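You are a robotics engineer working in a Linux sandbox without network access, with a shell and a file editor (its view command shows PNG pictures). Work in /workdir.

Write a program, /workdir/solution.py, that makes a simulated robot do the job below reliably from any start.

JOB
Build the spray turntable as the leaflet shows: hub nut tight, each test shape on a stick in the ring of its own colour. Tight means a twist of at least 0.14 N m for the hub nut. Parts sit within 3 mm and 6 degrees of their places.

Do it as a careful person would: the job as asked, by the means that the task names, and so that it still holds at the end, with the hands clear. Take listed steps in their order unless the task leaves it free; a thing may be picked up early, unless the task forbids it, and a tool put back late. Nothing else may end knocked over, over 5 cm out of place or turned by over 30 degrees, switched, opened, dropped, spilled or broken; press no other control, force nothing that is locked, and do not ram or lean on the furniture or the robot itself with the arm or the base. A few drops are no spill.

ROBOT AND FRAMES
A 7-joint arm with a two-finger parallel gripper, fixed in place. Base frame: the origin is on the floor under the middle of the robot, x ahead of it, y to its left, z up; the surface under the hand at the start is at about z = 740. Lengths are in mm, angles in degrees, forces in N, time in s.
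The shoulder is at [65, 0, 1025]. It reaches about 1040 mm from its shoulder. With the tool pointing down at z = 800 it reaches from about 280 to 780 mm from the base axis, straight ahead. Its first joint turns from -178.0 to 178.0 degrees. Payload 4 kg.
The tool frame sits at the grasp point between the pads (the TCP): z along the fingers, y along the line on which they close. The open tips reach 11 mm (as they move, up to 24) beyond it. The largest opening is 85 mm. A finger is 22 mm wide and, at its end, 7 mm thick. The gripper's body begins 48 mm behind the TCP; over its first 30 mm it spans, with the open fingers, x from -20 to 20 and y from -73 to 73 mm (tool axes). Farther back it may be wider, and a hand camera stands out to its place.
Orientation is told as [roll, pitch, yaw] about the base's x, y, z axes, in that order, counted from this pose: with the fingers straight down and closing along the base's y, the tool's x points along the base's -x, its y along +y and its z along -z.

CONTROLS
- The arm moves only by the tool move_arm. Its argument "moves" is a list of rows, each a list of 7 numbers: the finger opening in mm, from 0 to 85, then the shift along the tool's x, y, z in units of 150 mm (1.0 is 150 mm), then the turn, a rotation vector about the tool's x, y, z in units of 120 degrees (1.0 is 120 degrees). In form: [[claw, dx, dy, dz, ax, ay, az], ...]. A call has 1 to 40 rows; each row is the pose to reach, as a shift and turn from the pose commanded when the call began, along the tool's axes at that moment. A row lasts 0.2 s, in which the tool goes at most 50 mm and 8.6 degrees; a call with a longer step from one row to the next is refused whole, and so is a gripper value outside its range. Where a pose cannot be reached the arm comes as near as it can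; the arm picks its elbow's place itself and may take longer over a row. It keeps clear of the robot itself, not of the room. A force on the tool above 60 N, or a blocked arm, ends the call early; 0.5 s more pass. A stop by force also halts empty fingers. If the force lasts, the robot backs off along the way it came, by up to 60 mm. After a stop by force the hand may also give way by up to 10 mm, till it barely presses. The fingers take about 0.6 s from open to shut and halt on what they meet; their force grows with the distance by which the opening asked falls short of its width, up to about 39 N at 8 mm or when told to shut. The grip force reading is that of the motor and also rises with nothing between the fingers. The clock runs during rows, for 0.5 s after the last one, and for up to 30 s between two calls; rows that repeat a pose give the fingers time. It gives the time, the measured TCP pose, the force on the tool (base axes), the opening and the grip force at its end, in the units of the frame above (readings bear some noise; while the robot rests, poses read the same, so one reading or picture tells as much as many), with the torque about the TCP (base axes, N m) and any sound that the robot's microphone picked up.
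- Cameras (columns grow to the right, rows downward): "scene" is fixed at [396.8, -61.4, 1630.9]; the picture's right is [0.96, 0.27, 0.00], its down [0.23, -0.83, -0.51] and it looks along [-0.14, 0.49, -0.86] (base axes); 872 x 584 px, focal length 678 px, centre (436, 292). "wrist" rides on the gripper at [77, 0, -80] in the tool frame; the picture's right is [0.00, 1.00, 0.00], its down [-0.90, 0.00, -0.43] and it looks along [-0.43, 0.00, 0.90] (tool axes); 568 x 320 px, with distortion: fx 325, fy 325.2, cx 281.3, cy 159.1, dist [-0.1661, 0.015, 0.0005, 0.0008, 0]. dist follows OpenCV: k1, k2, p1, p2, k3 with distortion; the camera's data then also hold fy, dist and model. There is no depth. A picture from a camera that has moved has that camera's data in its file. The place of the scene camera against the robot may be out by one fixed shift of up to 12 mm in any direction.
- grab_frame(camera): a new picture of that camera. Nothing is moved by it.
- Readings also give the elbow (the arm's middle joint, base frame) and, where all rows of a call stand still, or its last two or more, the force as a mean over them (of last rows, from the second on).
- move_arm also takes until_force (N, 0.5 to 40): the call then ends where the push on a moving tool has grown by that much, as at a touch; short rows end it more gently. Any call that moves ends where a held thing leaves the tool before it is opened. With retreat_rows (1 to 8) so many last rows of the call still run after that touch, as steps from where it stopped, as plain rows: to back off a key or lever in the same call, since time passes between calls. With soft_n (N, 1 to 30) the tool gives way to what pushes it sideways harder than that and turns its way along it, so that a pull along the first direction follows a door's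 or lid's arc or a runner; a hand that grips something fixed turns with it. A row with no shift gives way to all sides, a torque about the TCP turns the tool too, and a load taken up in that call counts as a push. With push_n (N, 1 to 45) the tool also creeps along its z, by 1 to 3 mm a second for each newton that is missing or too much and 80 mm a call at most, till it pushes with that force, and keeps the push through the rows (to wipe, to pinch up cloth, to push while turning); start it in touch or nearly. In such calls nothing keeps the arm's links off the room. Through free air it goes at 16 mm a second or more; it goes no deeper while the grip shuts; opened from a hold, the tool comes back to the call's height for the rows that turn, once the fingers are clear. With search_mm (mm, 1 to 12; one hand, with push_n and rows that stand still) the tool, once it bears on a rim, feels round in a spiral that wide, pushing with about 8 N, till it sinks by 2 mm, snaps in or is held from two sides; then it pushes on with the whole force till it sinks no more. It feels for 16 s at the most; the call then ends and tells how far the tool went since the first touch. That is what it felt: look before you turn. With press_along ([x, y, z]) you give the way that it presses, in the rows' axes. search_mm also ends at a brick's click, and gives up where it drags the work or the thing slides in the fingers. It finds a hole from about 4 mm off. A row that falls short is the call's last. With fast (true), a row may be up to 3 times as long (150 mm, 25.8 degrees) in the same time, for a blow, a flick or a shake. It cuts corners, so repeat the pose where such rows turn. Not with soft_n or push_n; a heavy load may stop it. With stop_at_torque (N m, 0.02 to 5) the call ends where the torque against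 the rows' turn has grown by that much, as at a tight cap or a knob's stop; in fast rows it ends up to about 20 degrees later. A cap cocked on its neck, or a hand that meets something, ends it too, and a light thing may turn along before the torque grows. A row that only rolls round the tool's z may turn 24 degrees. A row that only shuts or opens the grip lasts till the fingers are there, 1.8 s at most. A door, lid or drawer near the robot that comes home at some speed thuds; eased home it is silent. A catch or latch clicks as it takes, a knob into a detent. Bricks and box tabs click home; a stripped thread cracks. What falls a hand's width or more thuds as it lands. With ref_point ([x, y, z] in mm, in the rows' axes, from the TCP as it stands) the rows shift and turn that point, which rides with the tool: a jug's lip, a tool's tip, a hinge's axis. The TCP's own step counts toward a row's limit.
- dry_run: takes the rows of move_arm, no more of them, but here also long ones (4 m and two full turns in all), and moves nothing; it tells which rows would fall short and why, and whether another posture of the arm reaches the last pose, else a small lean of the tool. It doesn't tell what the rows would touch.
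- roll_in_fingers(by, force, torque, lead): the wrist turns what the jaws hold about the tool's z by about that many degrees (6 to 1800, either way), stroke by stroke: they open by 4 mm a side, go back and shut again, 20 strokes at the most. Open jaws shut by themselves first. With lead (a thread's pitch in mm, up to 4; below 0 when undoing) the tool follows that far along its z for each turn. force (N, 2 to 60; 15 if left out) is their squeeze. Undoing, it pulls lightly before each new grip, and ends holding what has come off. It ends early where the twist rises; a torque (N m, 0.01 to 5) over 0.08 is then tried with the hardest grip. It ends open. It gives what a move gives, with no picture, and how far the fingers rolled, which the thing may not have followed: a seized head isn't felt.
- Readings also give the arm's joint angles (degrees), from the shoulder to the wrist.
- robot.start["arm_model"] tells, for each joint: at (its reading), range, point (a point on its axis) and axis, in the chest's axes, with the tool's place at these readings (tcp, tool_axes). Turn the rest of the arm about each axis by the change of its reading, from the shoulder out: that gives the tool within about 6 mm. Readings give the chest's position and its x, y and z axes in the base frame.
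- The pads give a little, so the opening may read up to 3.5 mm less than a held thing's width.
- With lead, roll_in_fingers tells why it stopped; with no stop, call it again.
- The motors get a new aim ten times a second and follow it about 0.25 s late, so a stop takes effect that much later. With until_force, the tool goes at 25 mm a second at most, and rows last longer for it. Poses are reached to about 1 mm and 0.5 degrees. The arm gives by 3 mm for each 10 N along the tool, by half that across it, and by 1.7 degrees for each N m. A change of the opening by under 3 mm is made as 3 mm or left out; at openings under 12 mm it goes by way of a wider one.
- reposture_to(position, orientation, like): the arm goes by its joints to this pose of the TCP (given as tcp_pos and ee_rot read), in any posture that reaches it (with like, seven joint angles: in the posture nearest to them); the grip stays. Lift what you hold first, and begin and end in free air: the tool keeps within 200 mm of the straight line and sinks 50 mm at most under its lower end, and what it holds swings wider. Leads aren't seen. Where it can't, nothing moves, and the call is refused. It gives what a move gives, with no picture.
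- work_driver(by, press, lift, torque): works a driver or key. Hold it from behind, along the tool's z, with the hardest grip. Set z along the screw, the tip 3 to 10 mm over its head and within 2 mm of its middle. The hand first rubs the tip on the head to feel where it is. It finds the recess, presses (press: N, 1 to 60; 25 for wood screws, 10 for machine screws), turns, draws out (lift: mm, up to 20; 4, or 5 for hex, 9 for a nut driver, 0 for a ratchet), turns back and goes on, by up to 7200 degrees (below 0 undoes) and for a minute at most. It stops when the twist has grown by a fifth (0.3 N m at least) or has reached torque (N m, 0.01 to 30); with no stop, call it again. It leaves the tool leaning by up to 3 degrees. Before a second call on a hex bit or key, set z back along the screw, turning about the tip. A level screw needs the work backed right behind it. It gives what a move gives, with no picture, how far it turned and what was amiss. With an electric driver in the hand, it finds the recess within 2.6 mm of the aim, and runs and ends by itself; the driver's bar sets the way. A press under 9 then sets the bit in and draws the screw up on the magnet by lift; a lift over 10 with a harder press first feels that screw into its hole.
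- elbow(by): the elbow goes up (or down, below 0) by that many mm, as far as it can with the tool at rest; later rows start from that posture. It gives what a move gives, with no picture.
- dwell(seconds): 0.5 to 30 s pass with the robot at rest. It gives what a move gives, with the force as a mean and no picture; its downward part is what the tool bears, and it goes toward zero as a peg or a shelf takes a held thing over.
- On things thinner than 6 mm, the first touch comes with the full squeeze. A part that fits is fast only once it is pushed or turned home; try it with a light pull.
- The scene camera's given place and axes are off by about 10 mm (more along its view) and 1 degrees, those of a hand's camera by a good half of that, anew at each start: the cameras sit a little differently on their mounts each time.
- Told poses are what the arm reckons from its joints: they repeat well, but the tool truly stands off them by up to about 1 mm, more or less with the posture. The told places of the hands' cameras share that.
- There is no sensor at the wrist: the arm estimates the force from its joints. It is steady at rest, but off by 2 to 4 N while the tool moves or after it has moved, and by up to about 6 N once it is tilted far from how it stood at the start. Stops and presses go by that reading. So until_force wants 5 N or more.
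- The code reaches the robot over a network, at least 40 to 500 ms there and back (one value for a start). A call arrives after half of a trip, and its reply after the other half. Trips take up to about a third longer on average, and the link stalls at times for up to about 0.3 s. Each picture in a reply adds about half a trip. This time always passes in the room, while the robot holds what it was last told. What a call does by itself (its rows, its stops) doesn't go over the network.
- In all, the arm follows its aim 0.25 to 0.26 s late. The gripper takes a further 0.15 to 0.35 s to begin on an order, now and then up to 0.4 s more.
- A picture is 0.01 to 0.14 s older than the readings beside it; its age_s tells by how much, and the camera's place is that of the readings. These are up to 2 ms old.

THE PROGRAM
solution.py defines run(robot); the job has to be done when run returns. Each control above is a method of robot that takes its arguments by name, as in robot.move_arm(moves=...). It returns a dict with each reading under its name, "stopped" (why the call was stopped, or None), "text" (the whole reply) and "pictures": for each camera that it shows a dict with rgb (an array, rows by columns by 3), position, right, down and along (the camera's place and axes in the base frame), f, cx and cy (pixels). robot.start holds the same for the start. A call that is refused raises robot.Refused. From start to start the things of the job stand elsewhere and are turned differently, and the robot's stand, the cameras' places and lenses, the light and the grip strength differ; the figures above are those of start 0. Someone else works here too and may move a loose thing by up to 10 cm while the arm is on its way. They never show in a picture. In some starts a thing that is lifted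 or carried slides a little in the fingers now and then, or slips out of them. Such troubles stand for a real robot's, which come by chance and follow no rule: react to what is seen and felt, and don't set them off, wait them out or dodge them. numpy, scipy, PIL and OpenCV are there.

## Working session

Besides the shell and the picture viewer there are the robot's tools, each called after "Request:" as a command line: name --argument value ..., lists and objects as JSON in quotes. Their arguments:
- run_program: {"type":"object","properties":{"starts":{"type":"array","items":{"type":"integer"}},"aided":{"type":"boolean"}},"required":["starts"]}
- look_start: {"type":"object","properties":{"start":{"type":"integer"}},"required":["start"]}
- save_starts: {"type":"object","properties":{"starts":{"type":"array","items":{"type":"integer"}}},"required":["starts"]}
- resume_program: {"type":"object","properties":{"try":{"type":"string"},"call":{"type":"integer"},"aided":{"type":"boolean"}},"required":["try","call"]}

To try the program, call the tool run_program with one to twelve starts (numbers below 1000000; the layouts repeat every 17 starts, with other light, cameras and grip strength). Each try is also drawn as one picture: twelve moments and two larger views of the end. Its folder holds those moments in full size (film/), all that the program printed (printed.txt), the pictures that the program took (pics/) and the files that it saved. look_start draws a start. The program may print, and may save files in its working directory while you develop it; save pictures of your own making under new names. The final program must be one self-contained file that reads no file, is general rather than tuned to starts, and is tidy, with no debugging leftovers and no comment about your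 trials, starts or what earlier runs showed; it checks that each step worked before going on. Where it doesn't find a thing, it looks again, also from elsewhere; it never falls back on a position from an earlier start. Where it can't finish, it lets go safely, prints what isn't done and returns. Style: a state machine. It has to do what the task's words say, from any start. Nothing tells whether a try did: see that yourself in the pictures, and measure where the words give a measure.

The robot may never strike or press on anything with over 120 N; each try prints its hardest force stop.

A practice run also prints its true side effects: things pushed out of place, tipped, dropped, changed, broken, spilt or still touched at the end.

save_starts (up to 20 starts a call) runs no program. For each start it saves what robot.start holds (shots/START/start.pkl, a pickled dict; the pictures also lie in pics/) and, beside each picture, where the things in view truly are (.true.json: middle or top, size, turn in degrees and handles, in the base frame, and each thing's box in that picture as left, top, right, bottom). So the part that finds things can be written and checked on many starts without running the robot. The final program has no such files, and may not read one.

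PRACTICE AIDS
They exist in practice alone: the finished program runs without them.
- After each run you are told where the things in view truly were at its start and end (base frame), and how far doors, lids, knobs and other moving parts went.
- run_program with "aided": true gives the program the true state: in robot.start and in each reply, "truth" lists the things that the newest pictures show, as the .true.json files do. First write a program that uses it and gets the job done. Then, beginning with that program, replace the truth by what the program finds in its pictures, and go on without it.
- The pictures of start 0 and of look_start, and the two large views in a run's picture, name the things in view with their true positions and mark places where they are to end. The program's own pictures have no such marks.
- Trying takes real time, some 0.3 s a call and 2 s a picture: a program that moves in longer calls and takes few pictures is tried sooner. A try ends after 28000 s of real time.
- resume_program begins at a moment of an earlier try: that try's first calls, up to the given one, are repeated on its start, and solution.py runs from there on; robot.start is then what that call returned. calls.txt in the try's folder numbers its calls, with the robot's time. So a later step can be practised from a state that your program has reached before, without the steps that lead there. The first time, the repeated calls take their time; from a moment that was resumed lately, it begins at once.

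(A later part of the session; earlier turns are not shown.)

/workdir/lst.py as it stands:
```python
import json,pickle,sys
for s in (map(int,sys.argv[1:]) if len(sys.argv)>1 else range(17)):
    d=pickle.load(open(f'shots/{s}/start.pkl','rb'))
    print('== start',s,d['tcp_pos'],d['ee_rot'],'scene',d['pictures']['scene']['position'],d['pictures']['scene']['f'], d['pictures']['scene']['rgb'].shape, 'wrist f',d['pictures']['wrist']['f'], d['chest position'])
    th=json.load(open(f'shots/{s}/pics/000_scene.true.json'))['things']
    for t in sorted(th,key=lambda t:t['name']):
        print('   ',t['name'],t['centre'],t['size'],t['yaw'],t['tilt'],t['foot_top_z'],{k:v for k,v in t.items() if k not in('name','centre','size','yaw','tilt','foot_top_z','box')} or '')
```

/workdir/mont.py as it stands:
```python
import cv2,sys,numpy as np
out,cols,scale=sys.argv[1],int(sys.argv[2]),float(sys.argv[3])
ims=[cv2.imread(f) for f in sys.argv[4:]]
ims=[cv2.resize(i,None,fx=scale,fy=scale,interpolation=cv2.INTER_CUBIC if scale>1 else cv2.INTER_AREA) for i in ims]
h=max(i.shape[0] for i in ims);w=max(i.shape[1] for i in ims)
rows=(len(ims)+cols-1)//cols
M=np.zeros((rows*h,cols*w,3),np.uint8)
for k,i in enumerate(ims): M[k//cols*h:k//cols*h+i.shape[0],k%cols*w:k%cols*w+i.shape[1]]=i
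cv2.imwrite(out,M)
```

View /workdir/start0/pics/000_scene.png

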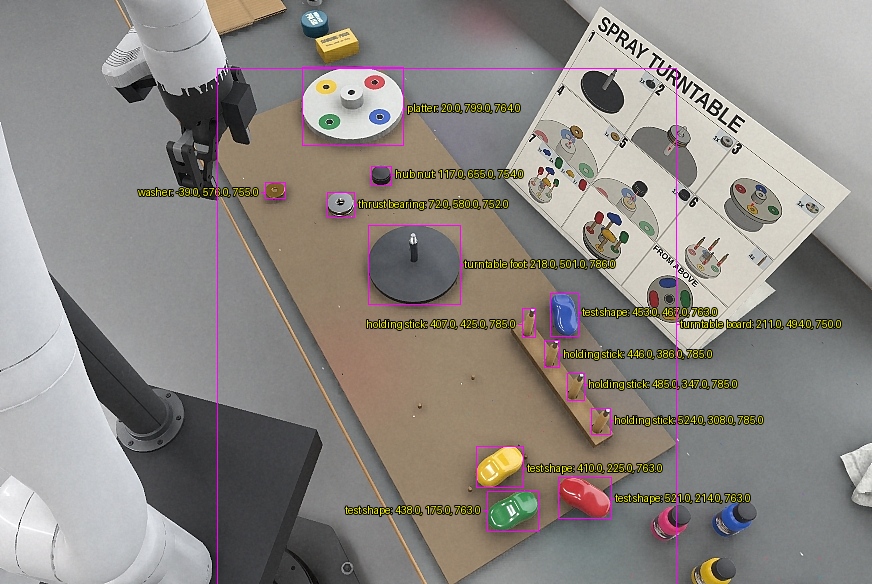

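```bash
cd /workdir; ls shots/0 shots/0/pics; python mont.py v/sc_a.png 2 1 $(for s in 1 2 3 4 5 6; do echo shots/$s/pics/000_scene.png; done); python mont.py v/sc_b.png 2 1 $(for s in 7 8 9 10 11 12; do echo shots/$s/pics/000_scene.png; done); python mont.py v/sc_c.png 2 1 $(for s in 13 14 15 16; do echo shots/$s/pics/000_scene.png; done); python lst.py | cut -c1-150 | grep -v "holding stick" | head -220
```

```text
shots/0:
pics
start.pkl

shots/0/pics:
000_scene.json
000_scene.png
000_scene.true.json
000_wrist.json
000_wrist.png
000_wrist.true.json
== start 0 [8.2, 424.9, 998.1] [0.1, 0.0, 0.0] scene [ 396.8  -61.4 1630.9] 678.5 (584, 872, 3) wrist f 325.0 [0.2, -0.1, 1024.8]
    hub nut [117.0, 655.0, 754.0] [32.0, 32.0, 17.0] -51.0 0 [746.0, 763.0] 
    platter [20.0, 799.0, 764.0] [180.0, 180.0, 36.0] -157.0 0 [746.0, 782.0] 
    test shape [521.0, 214.0, 763.0] [68.0, 34.0, 34.0] -15.0 0 [746.0, 780.0] 
    test shape [410.0, 225.0, 763.0] [68.0, 34.0, 34.0] 50.0 0 [746.0, 780.0] 
    test shape [438.0, 175.0, 763.0] [68.0, 34.0, 34.0] -139.0 0 [746.0, 780.0] 
    test shape [453.0, 467.0, 763.0] [68.0, 34.0, 34.0] -67.0 0 [746.0, 780.0] 
    thrust bearing [72.0, 580.0, 752.0] [42.0, 42.0, 12.0] 160.0 0 [746.0, 758.0] 
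    turntable board [211.0, 494.0, 750.0] [840.0, 350.0, 20.0] -45.0 0 [740.0, 760.0] 
    turntable foot [218.0, 501.0, 786.0] [140.0, 140.0, 80.0] -45.0 0 [746.0, 826.0] 
    washer [-39.0, 576.0, 755.0] [32.0, 32.0, 3.0] -45.0 0 [754.0, 757.0] 
== start 1 [360.9, 284.3, 1042.1] [0.0, -0.1, 0.1] scene [-558.4  612.5 1522.1] 718.5 (584, 872, 3) wrist f 325.0 [-0.0, 0.0, 1024.7]
    fixative [628.0, 303.0, 777.0] [30.0, 29.0, 74.0] -45.0 0 [740.0, 814.0] 
    folded white t-shirt [610.0, 31.0, 771.0] [189.0, 229.0, 21.0] -44.0 0 [761.0, 782.0] 
    hub nut [-28.0, 584.0, 754.0] [32.0, 32.0, 17.0] -151.0 0 [746.0, 763.0] 
    ink [554.0, 278.0, 777.0] [30.0, 29.0, 74.0] -45.0 0 [740.0, 814.0] 
    platter [4.0, 763.0, 764.0] [180.0, 180.0, 36.0] -35.0 0 [746.0, 782.0] 
    test shape [404.0, 583.0, 757.0] [68.0, 34.0, 34.0] -31.0 53 [732.0, 781.0] 
    test shape [493.0, 297.0, 759.0] [68.0, 34.0, 34.0] 165.0 26 [727.0, 791.0] 
    test shape [298.0, 389.0, 763.0] [68.0, 34.0, 34.0] 136.0 0 [746.0, 780.0] 
    test shape [186.0, 416.0, 763.0] [68.0, 34.0, 34.0] -109.0 0 [746.0, 780.0] 
    thinner [607.0, 232.0, 777.0] [30.0, 29.0, 74.0] -45.0 0 [740.0, 814.0] 
    thrust bearing [2.0, 483.0, 752.0] [42.0, 42.0, 12.0] 165.0 0 [746.0, 758.0] 
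    washer [-110.0, 647.0, 755.0] [32.0, 32.0, 3.0] -45.0 0 [754.0, 757.0] 
== start 2 [282.7, 359.3, 1023.1] [0.0, 0.0, 0.0] scene [ 330.2 -189.8 1661. ] 599.8 (584, 872, 3) wrist f 325.0 [0.0, 0.0, 1024.8]
    hub nut [419.0, 311.0, 754.0] [32.0, 32.0, 17.0] -109.0 23 [738.0, 770.0] 
    platter [702.0, 638.0, 764.0] [180.0, 180.0, 36.0] -164.0 0 [746.0, 782.0] 
    test shape [773.0, 32.0, 763.0] [68.0, 34.0, 34.0] 60.0 0 [746.0, 780.0] 
    test shape [540.0, 11.0, 763.0] [68.0, 34.0, 34.0] 115.0 0 [746.0, 780.0] 
    test shape [490.0, -91.0, 763.0] [68.0, 34.0, 34.0] -46.0 0 [746.0, 780.0] 
    test shape [632.0, -119.0, 763.0] [68.0, 34.0, 34.0] -11.0 0 [746.0, 780.0] 
    thrust bearing [491.0, 676.0, 752.0] [42.0, 42.0, 12.0] -160.0 0 [746.0, 758.0] 
    turntable board [598.0, 300.0, 750.0] [840.0, 350.0, 20.0] -90.0 0 [740.0, 760.0] 
    turntable foot [608.0, 300.0, 786.0] [140.0, 140.0, 80.0] -90.0 0 [746.0, 826.0] 
    washer [480.0, 535.0, 755.0] [32.0, 32.0, 3.0] -90.0 0 [754.0, 757.0] 
== start 3 [414.2, 103.5, 1095.0] [0.0, 0.0, 0.0] scene [-651.   663.3 1654.3] 802.3 (584, 872, 3) wrist f 325.0 [0.0, -0.1, 1024.7]
    hub nut [60.0, 774.0, 754.0] [32.0, 32.0, 17.0] -84.0 0 [746.0, 763.0] 
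    platter [225.0, 690.0, 764.0] [180.0, 180.0, 36.0] -137.0 0 [746.0, 782.0] 
    test shape [427.0, 305.0, 763.0] [68.0, 34.0, 34.0] -121.0 0 [746.0, 780.0] 
    test shape [590.0, 195.0, 757.0] [68.0, 34.0, 34.0] -16.0 0 [740.0, 774.0] 
    test shape [612.0, 457.0, 763.0] [68.0, 34.0, 34.0] -57.0 0 [746.0, 780.0] 
    test shape [334.0, 359.0, 763.0] [68.0, 34.0, 34.0] -117.0 0 [746.0, 780.0] 
    thrust bearing [177.0, 499.0, 752.0] [42.0, 42.0, 12.0] -136.0 0 [746.0, 758.0] 
    washer [67.0, 612.0, 755.0] [32.0, 32.0, 3.0] -45.0 0 [754.0, 757.0] 
== start 4 [434.9, 148.7, 1077.8] [0.0, 0.0, 0.0] scene [ 299.6 1014.2 1518.5] 564.7 (584, 872, 3) wrist f 325.0 [-0.0, 0.0, 1024.7]
    hub nut [552.0, 485.0, 754.0] [32.0, 32.0, 17.0] -110.0 0 [746.0, 763.0] 
    platter [665.0, 723.0, 764.0] [180.0, 180.0, 36.0] 88.0 0 [746.0, 782.0] 
    test shape [627.0, -23.0, 763.0] [68.0, 34.0, 34.0] 38.0 0 [746.0, 780.0] 
    test shape [588.0, 81.0, 763.0] [68.0, 34.0, 34.0] -174.0 0 [746.0, 780.0] 
    test shape [629.0, 174.0, 763.0] [68.0, 34.0, 34.0] -64.0 0 [746.0, 780.0] 
    test shape [766.0, 78.0, 763.0] [68.0, 34.0, 34.0] 26.0 0 [746.0, 780.0] 
    thrust bearing [470.0, 644.0, 752.0] [42.0, 42.0, 12.0] 109.0 0 [746.0, 758.0] 
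    turntable board [598.0, 350.0, 750.0] [840.0, 350.0, 20.0] -90.0 0 [740.0, 760.0] 
    turntable foot [608.0, 350.0, 786.0] [140.0, 140.0, 80.0] -90.0 0 [746.0, 826.0] 
    washer [480.0, 585.0, 755.0] [32.0, 32.0, 3.0] -90.0 0 [754.0, 757.0] 
== start 5 [400.0, 355.1, 989.9] [0.1, -0.1, 0.0] scene [-515.2  750.2 1377.5] 572.3 (584, 872, 3) wrist f 325.0 [0.1, 0.1, 1024.7]
    fixative [734.0, 267.0, 777.0] [30.0, 29.0, 74.0] -45.0 0 [740.0, 814.0] 
    hub nut [-148.0, 694.0, 754.0] [32.0, 32.0, 17.0] 156.0 0 [746.0, 763.0] 
    ink [660.0, 243.0, 777.0] [30.0, 29.0, 74.0] -45.0 0 [740.0, 814.0] 
    platter [39.0, 776.0, 764.0] [180.0, 180.0, 36.0] 137.0 0 [746.0, 782.0] 
    test shape [513.0, 178.0, 757.0] [68.0, 34.0, 34.0] 127.0 0 [740.0, 774.0] 
    test shape [476.0, 332.0, 763.0] [68.0, 34.0, 34.0] -13.0 0 [746.0, 780.0] 
    test shape [286.0, 404.0, 763.0] [68.0, 34.0, 34.0] -123.0 0 [746.0, 780.0] 
    test shape [361.0, 343.0, 763.0] [68.0, 34.0, 34.0] 101.0 0 [746.0, 780.0] 
    thrust bearing [121.0, 579.0, 752.0] [42.0, 42.0, 12.0] 0.0 0 [746.0, 758.0] 
    turntable board [246.0, 529.0, 750.0] [840.0, 350.0, 20.0] -45.0 0 [740.0, 760.0] 
    turntable foot [253.0, 536.0, 786.0] [140.0, 140.0, 80.0] -45.0 0 [746.0, 826.0] 
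    washer [-4.0, 612.0, 755.0] [32.0, 32.0, 3.0] -45.0 0 [754.0, 757.0] 
== start 6 [273.1, 369.8, 987.8] [0.0, 0.0, 0.0] scene [-235.   686.2 1695.1] 609.6 (584, 872, 3) wrist f 325.0 [-0.0, 0.0, 1024.7]
    hub nut [177.0, 657.0, 754.0] [32.0, 32.0, 17.0] 5.0 0 [746.0, 763.0] 
    platter [193.0, 876.0, 764.0] [180.0, 180.0, 36.0] 58.0 0 [746.0, 782.0] 
    test shape [614.0, 245.0, 763.0] [68.0, 34.0, 34.0] 87.0 0 [746.0, 780.0] 
    test shape [595.0, 369.0, 763.0] [68.0, 34.0, 34.0] 18.0 0 [746.0, 780.0] 
    test shape [773.0, 345.0, 757.0] [68.0, 34.0, 34.0] -149.0 53 [732.0, 781.0] 
    test shape [492.0, 485.0, 763.0] [68.0, 34.0, 34.0] 133.0 0 [746.0, 780.0] 
    thrust bearing [218.0, 524.0, 752.0] [42.0, 42.0, 12.0] -57.0 0 [746.0, 758.0] 
    turntable board [352.0, 564.0, 750.0] [840.0, 350.0, 20.0] -45.0 0 [740.0, 760.0] 
    turntable foot [359.0, 571.0, 786.0] [140.0, 140.0, 80.0] -45.0 0 [746.0, 826.0] 
    washer [103.0, 647.0, 755.0] [32.0, 32.0, 3.0] -45.0 0 [754.0, 757.0] 
== start 7 [365.9, 278.5, 1000.3] [0.0, 0.0, 0.0] scene [-830.   783.8 2118.8] 802.3 (584, 872, 3) wrist f 325.0 [0.1, 0.0, 1024.9]
    hub nut [-42.0, 656.0, 754.0] [32.0, 32.0, 17.0] -166.0 0 [746.0, 763.0] 
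    ink [695.0, 278.0, 777.0] [30.0, 29.0, 74.0] -45.0 0 [740.0, 814.0] 
    platter [89.0, 829.0, 764.0] [180.0, 180.0, 36.0] 50.0 0 [746.0, 782.0] 
    test shape [544.0, 337.0, 763.0] [68.0, 34.0, 34.0] -137.0 0 [746.0, 780.0] 
    test shape [444.0, 372.0, 763.0] [68.0, 34.0, 34.0] 127.0 0 [746.0, 780.0] 
    test shape [354.0, 470.0, 763.0] [68.0, 34.0, 34.0] 50.0 0 [746.0, 780.0] 
    test shape [477.0, 219.0, 763.0] [68.0, 34.0, 34.0] -62.0 0 [746.0, 780.0] 
    thinner [748.0, 232.0, 777.0] [30.0, 29.0, 74.0] -45.0 0 [740.0, 814.0] 
    thrust bearing [155.0, 504.0, 752.0] [42.0, 42.0, 12.0] 150.0 0 [746.0, 758.0] 
    turntable board [281.0, 564.0, 750.0] [840.0, 350.0, 20.0] -45.0 0 [740.0, 760.0] 
    turntable foot [289.0, 571.0, 786.0] [140.0, 140.0, 80.0] -45.0 0 [746.0, 826.0] 
    washer [32.0, 647.0, 755.0] [32.0, 32.0, 3.0] -45.0 0 [754.0, 757.0] 
== start 8 [370.8, 307.2, 1052.7] [0.1, 0.0, 0.0] scene [-396.1  664.7 1693.3] 590.1 (584, 872, 3) wrist f 325.0 [0.0, -0.0, 1024.9]
    fixative [628.0, 303.0, 777.0] [30.0, 29.0, 74.0] -45.0 0 [740.0, 814.0] 
    hub nut [-132.0, 575.0, 752.0] [32.0, 32.0, 17.0] -33.0 15 [739.0, 765.0] 
    ink [554.0, 278.0, 777.0] [30.0, 29.0, 74.0] -45.0 0 [740.0, 814.0] 
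    platter [-11.0, 790.0, 764.0] [180.0, 180.0, 36.0] -20.0 0 [746.0, 782.0] 
    test shape [296.0, 363.0, 763.0] [68.0, 34.0, 34.0] 142.0 0 [746.0, 780.0] 
    test shape [402.0, 345.0, 763.0] [68.0, 34.0, 34.0] 59.0 0 [746.0, 780.0] 
    test shape [553.0, 382.0, 763.0] [68.0, 34.0, 34.0] -73.0 0 [746.0, 780.0] 
    test shape [451.0, 255.0, 757.0] [68.0, 34.0, 34.0] 167.0 0 [740.0, 774.0] 
    thinner [607.0, 232.0, 777.0] [30.0, 29.0, 74.0] -45.0 0 [740.0, 814.0] 
    thrust bearing [37.0, 518.0, 752.0] [42.0, 42.0, 12.0] 144.0 0 [746.0, 758.0] 
    washer [-110.0, 647.0, 755.0] [32.0, 32.0, 3.0] -45.0 0 [754.0, 757.0] 
== start 9 [430.8, 160.2, 1089.6] [0.0, 0.0, 0.0] scene [-627.4  822.4 1717.5] 766.3 (584, 872, 3) wrist f 325.0 [-0.1, -0.2, 1024.8]
    hub nut [-100.0, 640.0, 754.0] [32.0, 32.0, 17.0] 158.0 0 [746.0, 763.0] 
    ink [695.0, 207.0, 777.0] [30.0, 29.0, 74.0] -45.0 0 [740.0, 814.0] 
    platter [144.0, 712.0, 764.0] [180.0, 180.0, 36.0] 138.0 0 [746.0, 782.0] 
    test shape [634.0, 364.0, 763.0] [68.0, 34.0, 34.0] -52.0 0 [746.0, 780.0] 
    test shape [453.0, 489.0, 763.0] [68.0, 34.0, 34.0] 29.0 0 [746.0, 780.0] 
    test shape [402.0, 389.0, 763.0] [68.0, 34.0, 34.0] -28.0 0 [746.0, 780.0] 
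    test shape [580.0, 110.0, 754.0] [68.0, 34.0, 34.0] -169.0 155 [723.0, 785.0] 
    thinner [748.0, 161.0, 777.0] [30.0, 29.0, 74.0] -45.0 0 [740.0, 814.0] 
    thrust bearing [255.0, 366.0, 752.0] [42.0, 42.0, 12.0] 149.0 0 [746.0, 758.0] 
    washer [32.0, 576.0, 755.0] [32.0, 32.0, 3.0] -45.0 0 [754.0, 757.0] 
== start 10 [166.7, 462.8, 1019.7] [0.0, 0.0, 0.0] scene [ 496.7 -232.8 1360.7] 802.3 (584, 872, 3) wrist f 325.0 [-0.0, 0.0, 1025.0]
    hub nut [16.0, 590.0, 754.0] [32.0, 32.0, 17.0] 10.0 0 [746.0, 763.0] 
    platter [111.0, 795.0, 764.0] [180.0, 180.0, 36.0] 162.0 0 [746.0, 782.0] 
    test shape [690.0, 372.0, 763.0] [68.0, 34.0, 34.0] -81.0 0 [746.0, 780.0] 
    test shape [640.0, 446.0, 763.0] [68.0, 34.0, 34.0] 69.0 0 [746.0, 780.0] 
    test shape [498.0, 277.0, 763.0] [68.0, 34.0, 34.0] -106.0 0 [746.0, 780.0] 
    test shape [531.0, 549.0, 763.0] [68.0, 34.0, 34.0] -56.0 0 [746.0, 780.0] 
    thrust bearing [265.0, 631.0, 752.0] [42.0, 42.0, 12.0] 32.0 0 [746.0, 758.0] 
    turntable board [317.0, 529.0, 750.0] [840.0, 350.0, 20.0] -45.0 0 [740.0, 760.0] 
    turntable foot [324.0, 536.0, 786.0] [140.0, 140.0, 80.0] -45.0 0 [746.0, 826.0] 
    washer [67.0, 612.0, 755.0] [32.0, 32.0, 3.0] -45.0 0 [754.0, 757.0] 
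== start 11 [478.5, 257.3, 1018.0] [0.0, 0.0, 0.0] scene [ -77.4  864.  1925. ] 797.8 (584, 872, 3) wrist f 325.0 [0.0, 0.0, 1024.7]
    hub nut [364.0, 715.0, 754.0] [32.0, 32.0, 17.0] 98.0 0 [746.0, 763.0] 
    platter [535.0, 539.0, 764.0] [180.0, 180.0, 36.0] -97.0 0 [746.0, 782.0] 
    test shape [650.0, 199.0, 763.0] [68.0, 34.0, 34.0] 33.0 0 [746.0, 780.0] 
    test shape [401.0, 219.0, 763.0] [68.0, 34.0, 34.0] 88.0 0 [746.0, 780.0] 
    test shape [473.0, -67.0, 763.0] [68.0, 34.0, 34.0] 67.0 0 [746.0, 780.0] 
    test shape [424.0, 65.0, 763.0] [68.0, 34.0, 34.0] -75.0 0 [746.0, 780.0] 
    thrust bearing [319.0, 439.0, 751.0] [42.0, 42.0, 12.0] 2.0 15 [740.0, 763.0] 
    turntable board [498.0, 350.0, 750.0] [840.0, 350.0, 20.0] -90.0 0 [740.0, 760.0] 
    turntable foot [508.0, 350.0, 786.0] [140.0, 140.0, 80.0] -90.0 0 [746.0, 826.0] 
    turntable leaflet [810.0, 310.0, 873.0] [420.0, 193.0, 265.0] -90.0 0 [740.0, 1005.0] 
    washer [380.0, 585.0, 755.0] [32.0, 32.0, 3.0] -90.0 0 [754.0, 757.0] 
== start 12 [401.2, 142.3, 1013.4] [0.1, 0.0, 0.0] scene [  43.2 -381.7 1389.6] 778.6 (584, 872, 3) wrist f 325.0 [-0.1, -0.0, 1024.7]
    hub nut [488.0, 372.0, 754.0] [32.0, 32.0, 17.0] 91.0 0 [746.0, 763.0] 
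    platter [641.0, 539.0, 764.0] [180.0, 180.0, 36.0] 21.0 0 [746.0, 782.0] 
    test shape [542.0, -129.0, 757.0] [68.0, 34.0, 34.0] -118.0 0 [740.0, 774.0] 
    test shape [714.0, 176.0, 763.0] [68.0, 34.0, 34.0] -29.0 0 [746.0, 780.0] 
    test shape [576.0, 111.0, 763.0] [68.0, 34.0, 34.0] 14.0 0 [746.0, 780.0] 
    test shape [525.0, 37.0, 763.0] [68.0, 34.0, 34.0] 138.0 0 [746.0, 780.0] 
    thrust bearing [451.0, 692.0, 752.0] [42.0, 42.0, 12.0] -6.0 0 [746.0, 758.0] 
    turntable board [598.0, 300.0, 750.0] [840.0, 350.0, 20.0] -90.0 0 [740.0, 760.0] 
    turntable foot [608.0, 300.0, 786.0] [140.0, 140.0, 80.0] -90.0 0 [746.0, 826.0] 
    washer [480.0, 535.0, 755.0] [32.0, 32.0, 3.0] -90.0 0 [754.0, 757.0] 
== start 13 [277.8, 366.7, 1055.8] [0.1, 0.0, -0.1] scene [-245.6  806.2 1551.8] 587.2 (584, 872, 3) wrist f 325.0 [-0.1, 0.1, 1024.7]
    hub nut [233.0, 478.0, 754.0] [32.0, 32.0, 17.0] 130.0 0 [746.0, 763.0] 
    platter [182.0, 731.0, 764.0] [180.0, 180.0, 36.0] -154.0 0 [746.0, 782.0] 
    test shape [650.0, 416.0, 763.0] [68.0, 34.0, 34.0] -50.0 0 [746.0, 780.0] 
    test shape [564.0, 508.0, 763.0] [68.0, 34.0, 34.0] 17.0 0 [746.0, 780.0] 
    test shape [442.0, 262.0, 763.0] [68.0, 34.0, 34.0] -140.0 0 [746.0, 780.0] 
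    test shape [701.0, 345.0, 763.0] [68.0, 34.0, 34.0] -47.0 0 [746.0, 780.0] 
    thrust bearing [305.0, 349.0, 752.0] [42.0, 42.0, 12.0] -22.0 0 [746.0, 758.0] 
    turntable board [317.0, 529.0, 750.0] [840.0, 350.0, 20.0] -45.0 0 [740.0, 760.0] 
    turntable foot [324.0, 536.0, 786.0] [140.0, 140.0, 80.0] -45.0 0 [746.0, 826.0] 
    washer [67.0, 612.0, 755.0] [32.0, 32.0, 3.0] -45.0 0 [754.0, 757.0] 
== start 14 [490.4, 233.9, 999.6] [0.0, 0.0, 0.0] scene [-332.3  415.9 1600.7] 571.2 (584, 872, 3) wrist f 325.0 [-0.1, 0.1, 1024.8]
    fixative [734.0, 267.0, 777.0] [30.0, 29.0, 74.0] -45.0 0 [740.0, 814.0] 
    folded white t-shirt [716.0, -5.0, 771.0] [189.0, 229.0, 21.0] -44.0 0 [761.0, 782.0] 
    hub nut [-97.0, 655.0, 754.0] [32.0, 32.0, 17.0] -45.0 0 [746.0, 763.0] 
    ink [660.0, 243.0, 777.0] [30.0, 29.0, 74.0] -45.0 0 [740.0, 814.0] 
    platter [110.0, 712.0, 764.0] [180.0, 180.0, 36.0] -43.0 0 [746.0, 782.0] 
    test shape [427.0, 530.0, 763.0] [68.0, 34.0, 34.0] 12.0 0 [746.0, 780.0] 
    test shape [449.0, 199.0, 763.0] [68.0, 34.0, 34.0] -112.0 0 [746.0, 780.0] 
    test shape [594.0, 246.0, 757.0] [68.0, 34.0, 34.0] -154.0 53 [732.0, 781.0] 
    test shape [583.0, 458.0, 757.0] [68.0, 34.0, 34.0] 82.0 0 [740.0, 774.0] 
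    thinner [713.0, 197.0, 777.0] [30.0, 29.0, 74.0] -45.0 0 [740.0, 814.0] 
    thrust bearing [114.0, 513.0, 752.0] [42.0, 42.0, 12.0] -165.0 0 [746.0, 758.0] 
    washer [-4.0, 612.0, 755.0] [32.0, 32.0, 3.0] -45.0 0 [754.0, 757.0] 
== start 15 [394.4, 283.8, 987.7] [0.0, 0.0, 0.0] scene [-422.2  963.7 1360.9] 626.7 (584, 872, 3) wrist f 325.0 [0.1, 0.0, 1024.8]
    hub nut [-5.0, 750.0, 754.0] [32.0, 32.0, 17.0] -14.0 0 [746.0, 763.0] 
    ink [660.0, 243.0, 777.0] [30.0, 29.0, 74.0] -45.0 0 [740.0, 814.0] 
    platter [94.0, 844.0, 764.0] [180.0, 180.0, 36.0] -137.0 0 [746.0, 782.0] 
    test shape [329.0, 400.0, 763.0] [68.0, 34.0, 34.0] 56.0 0 [746.0, 780.0] 
    test shape [567.0, 263.0, 763.0] [68.0, 34.0, 34.0] -122.0 0 [746.0, 780.0] 
    test shape [588.0, 424.0, 763.0] [68.0, 34.0, 34.0] 157.0 0 [746.0, 780.0] 
    test shape [400.0, 258.0, 763.0] [68.0, 34.0, 34.0] -87.0 0 [746.0, 780.0] 
    thinner [713.0, 197.0, 777.0] [30.0, 29.0, 74.0] -45.0 0 [740.0, 814.0] 
    thrust bearing [136.0, 392.0, 752.0] [42.0, 42.0, 12.0] -31.0 0 [746.0, 758.0] 
    turntable board [246.0, 529.0, 750.0] [840.0, 350.0, 20.0] -45.0 0 [740.0, 760.0] 
    turntable foot [253.0, 536.0, 786.0] [140.0, 140.0, 80.0] -45.0 0 [746.0, 826.0] 
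    washer [-4.0, 612.0, 755.0] [32.0, 32.0, 3.0] -45.0 0 [754.0, 757.0] 
== start 16 [-45.0, 373.6, 1086.4] [0.0, 0.0, 0.0] scene [ 322.9 -268.5 1419.3] 720.9 (584, 872, 3) wrist f 325.0 [0.0, 0.1, 1024.8]
    hub nut [68.0, 465.0, 754.0] [32.0, 32.0, 17.0] 124.0 0 [746.0, 763.0] 
    platter [-28.0, 791.0, 764.0] [180.0, 180.0, 36.0] -62.0 0 [746.0, 782.0] 
    test shape [404.0, 168.0, 763.0] [68.0, 34.0, 34.0] 114.0 0 [746.0, 780.0] 
    test shape [281.0, 431.0, 763.0] [68.0, 34.0, 34.0] -168.0 0 [746.0, 780.0] 
    test shape [480.0, 442.0, 763.0] [68.0, 34.0, 34.0] 155.0 0 [746.0, 780.0] 
    test shape [515.0, 254.0, 757.0] [68.0, 34.0, 34.0] 98.0 0 [740.0, 774.0] 
    thrust bearing [190.0, 349.0, 752.0] [42.0, 42.0, 12.0] -77.0 0 [746.0, 758.0] 
    turntable board [175.0, 529.0, 750.0] [840.0, 350.0, 20.0] -45.0 0 [740.0, 760.0] 
    turntable foot [182.0, 536.0, 786.0] [140.0, 140.0, 80.0] -45.0 0 [746.0, 826.0] 
    washer [-74.0, 612.0, 755.0] [32.0, 32.0, 3.0] -45.0 0 [754.0, 757.0] 
```

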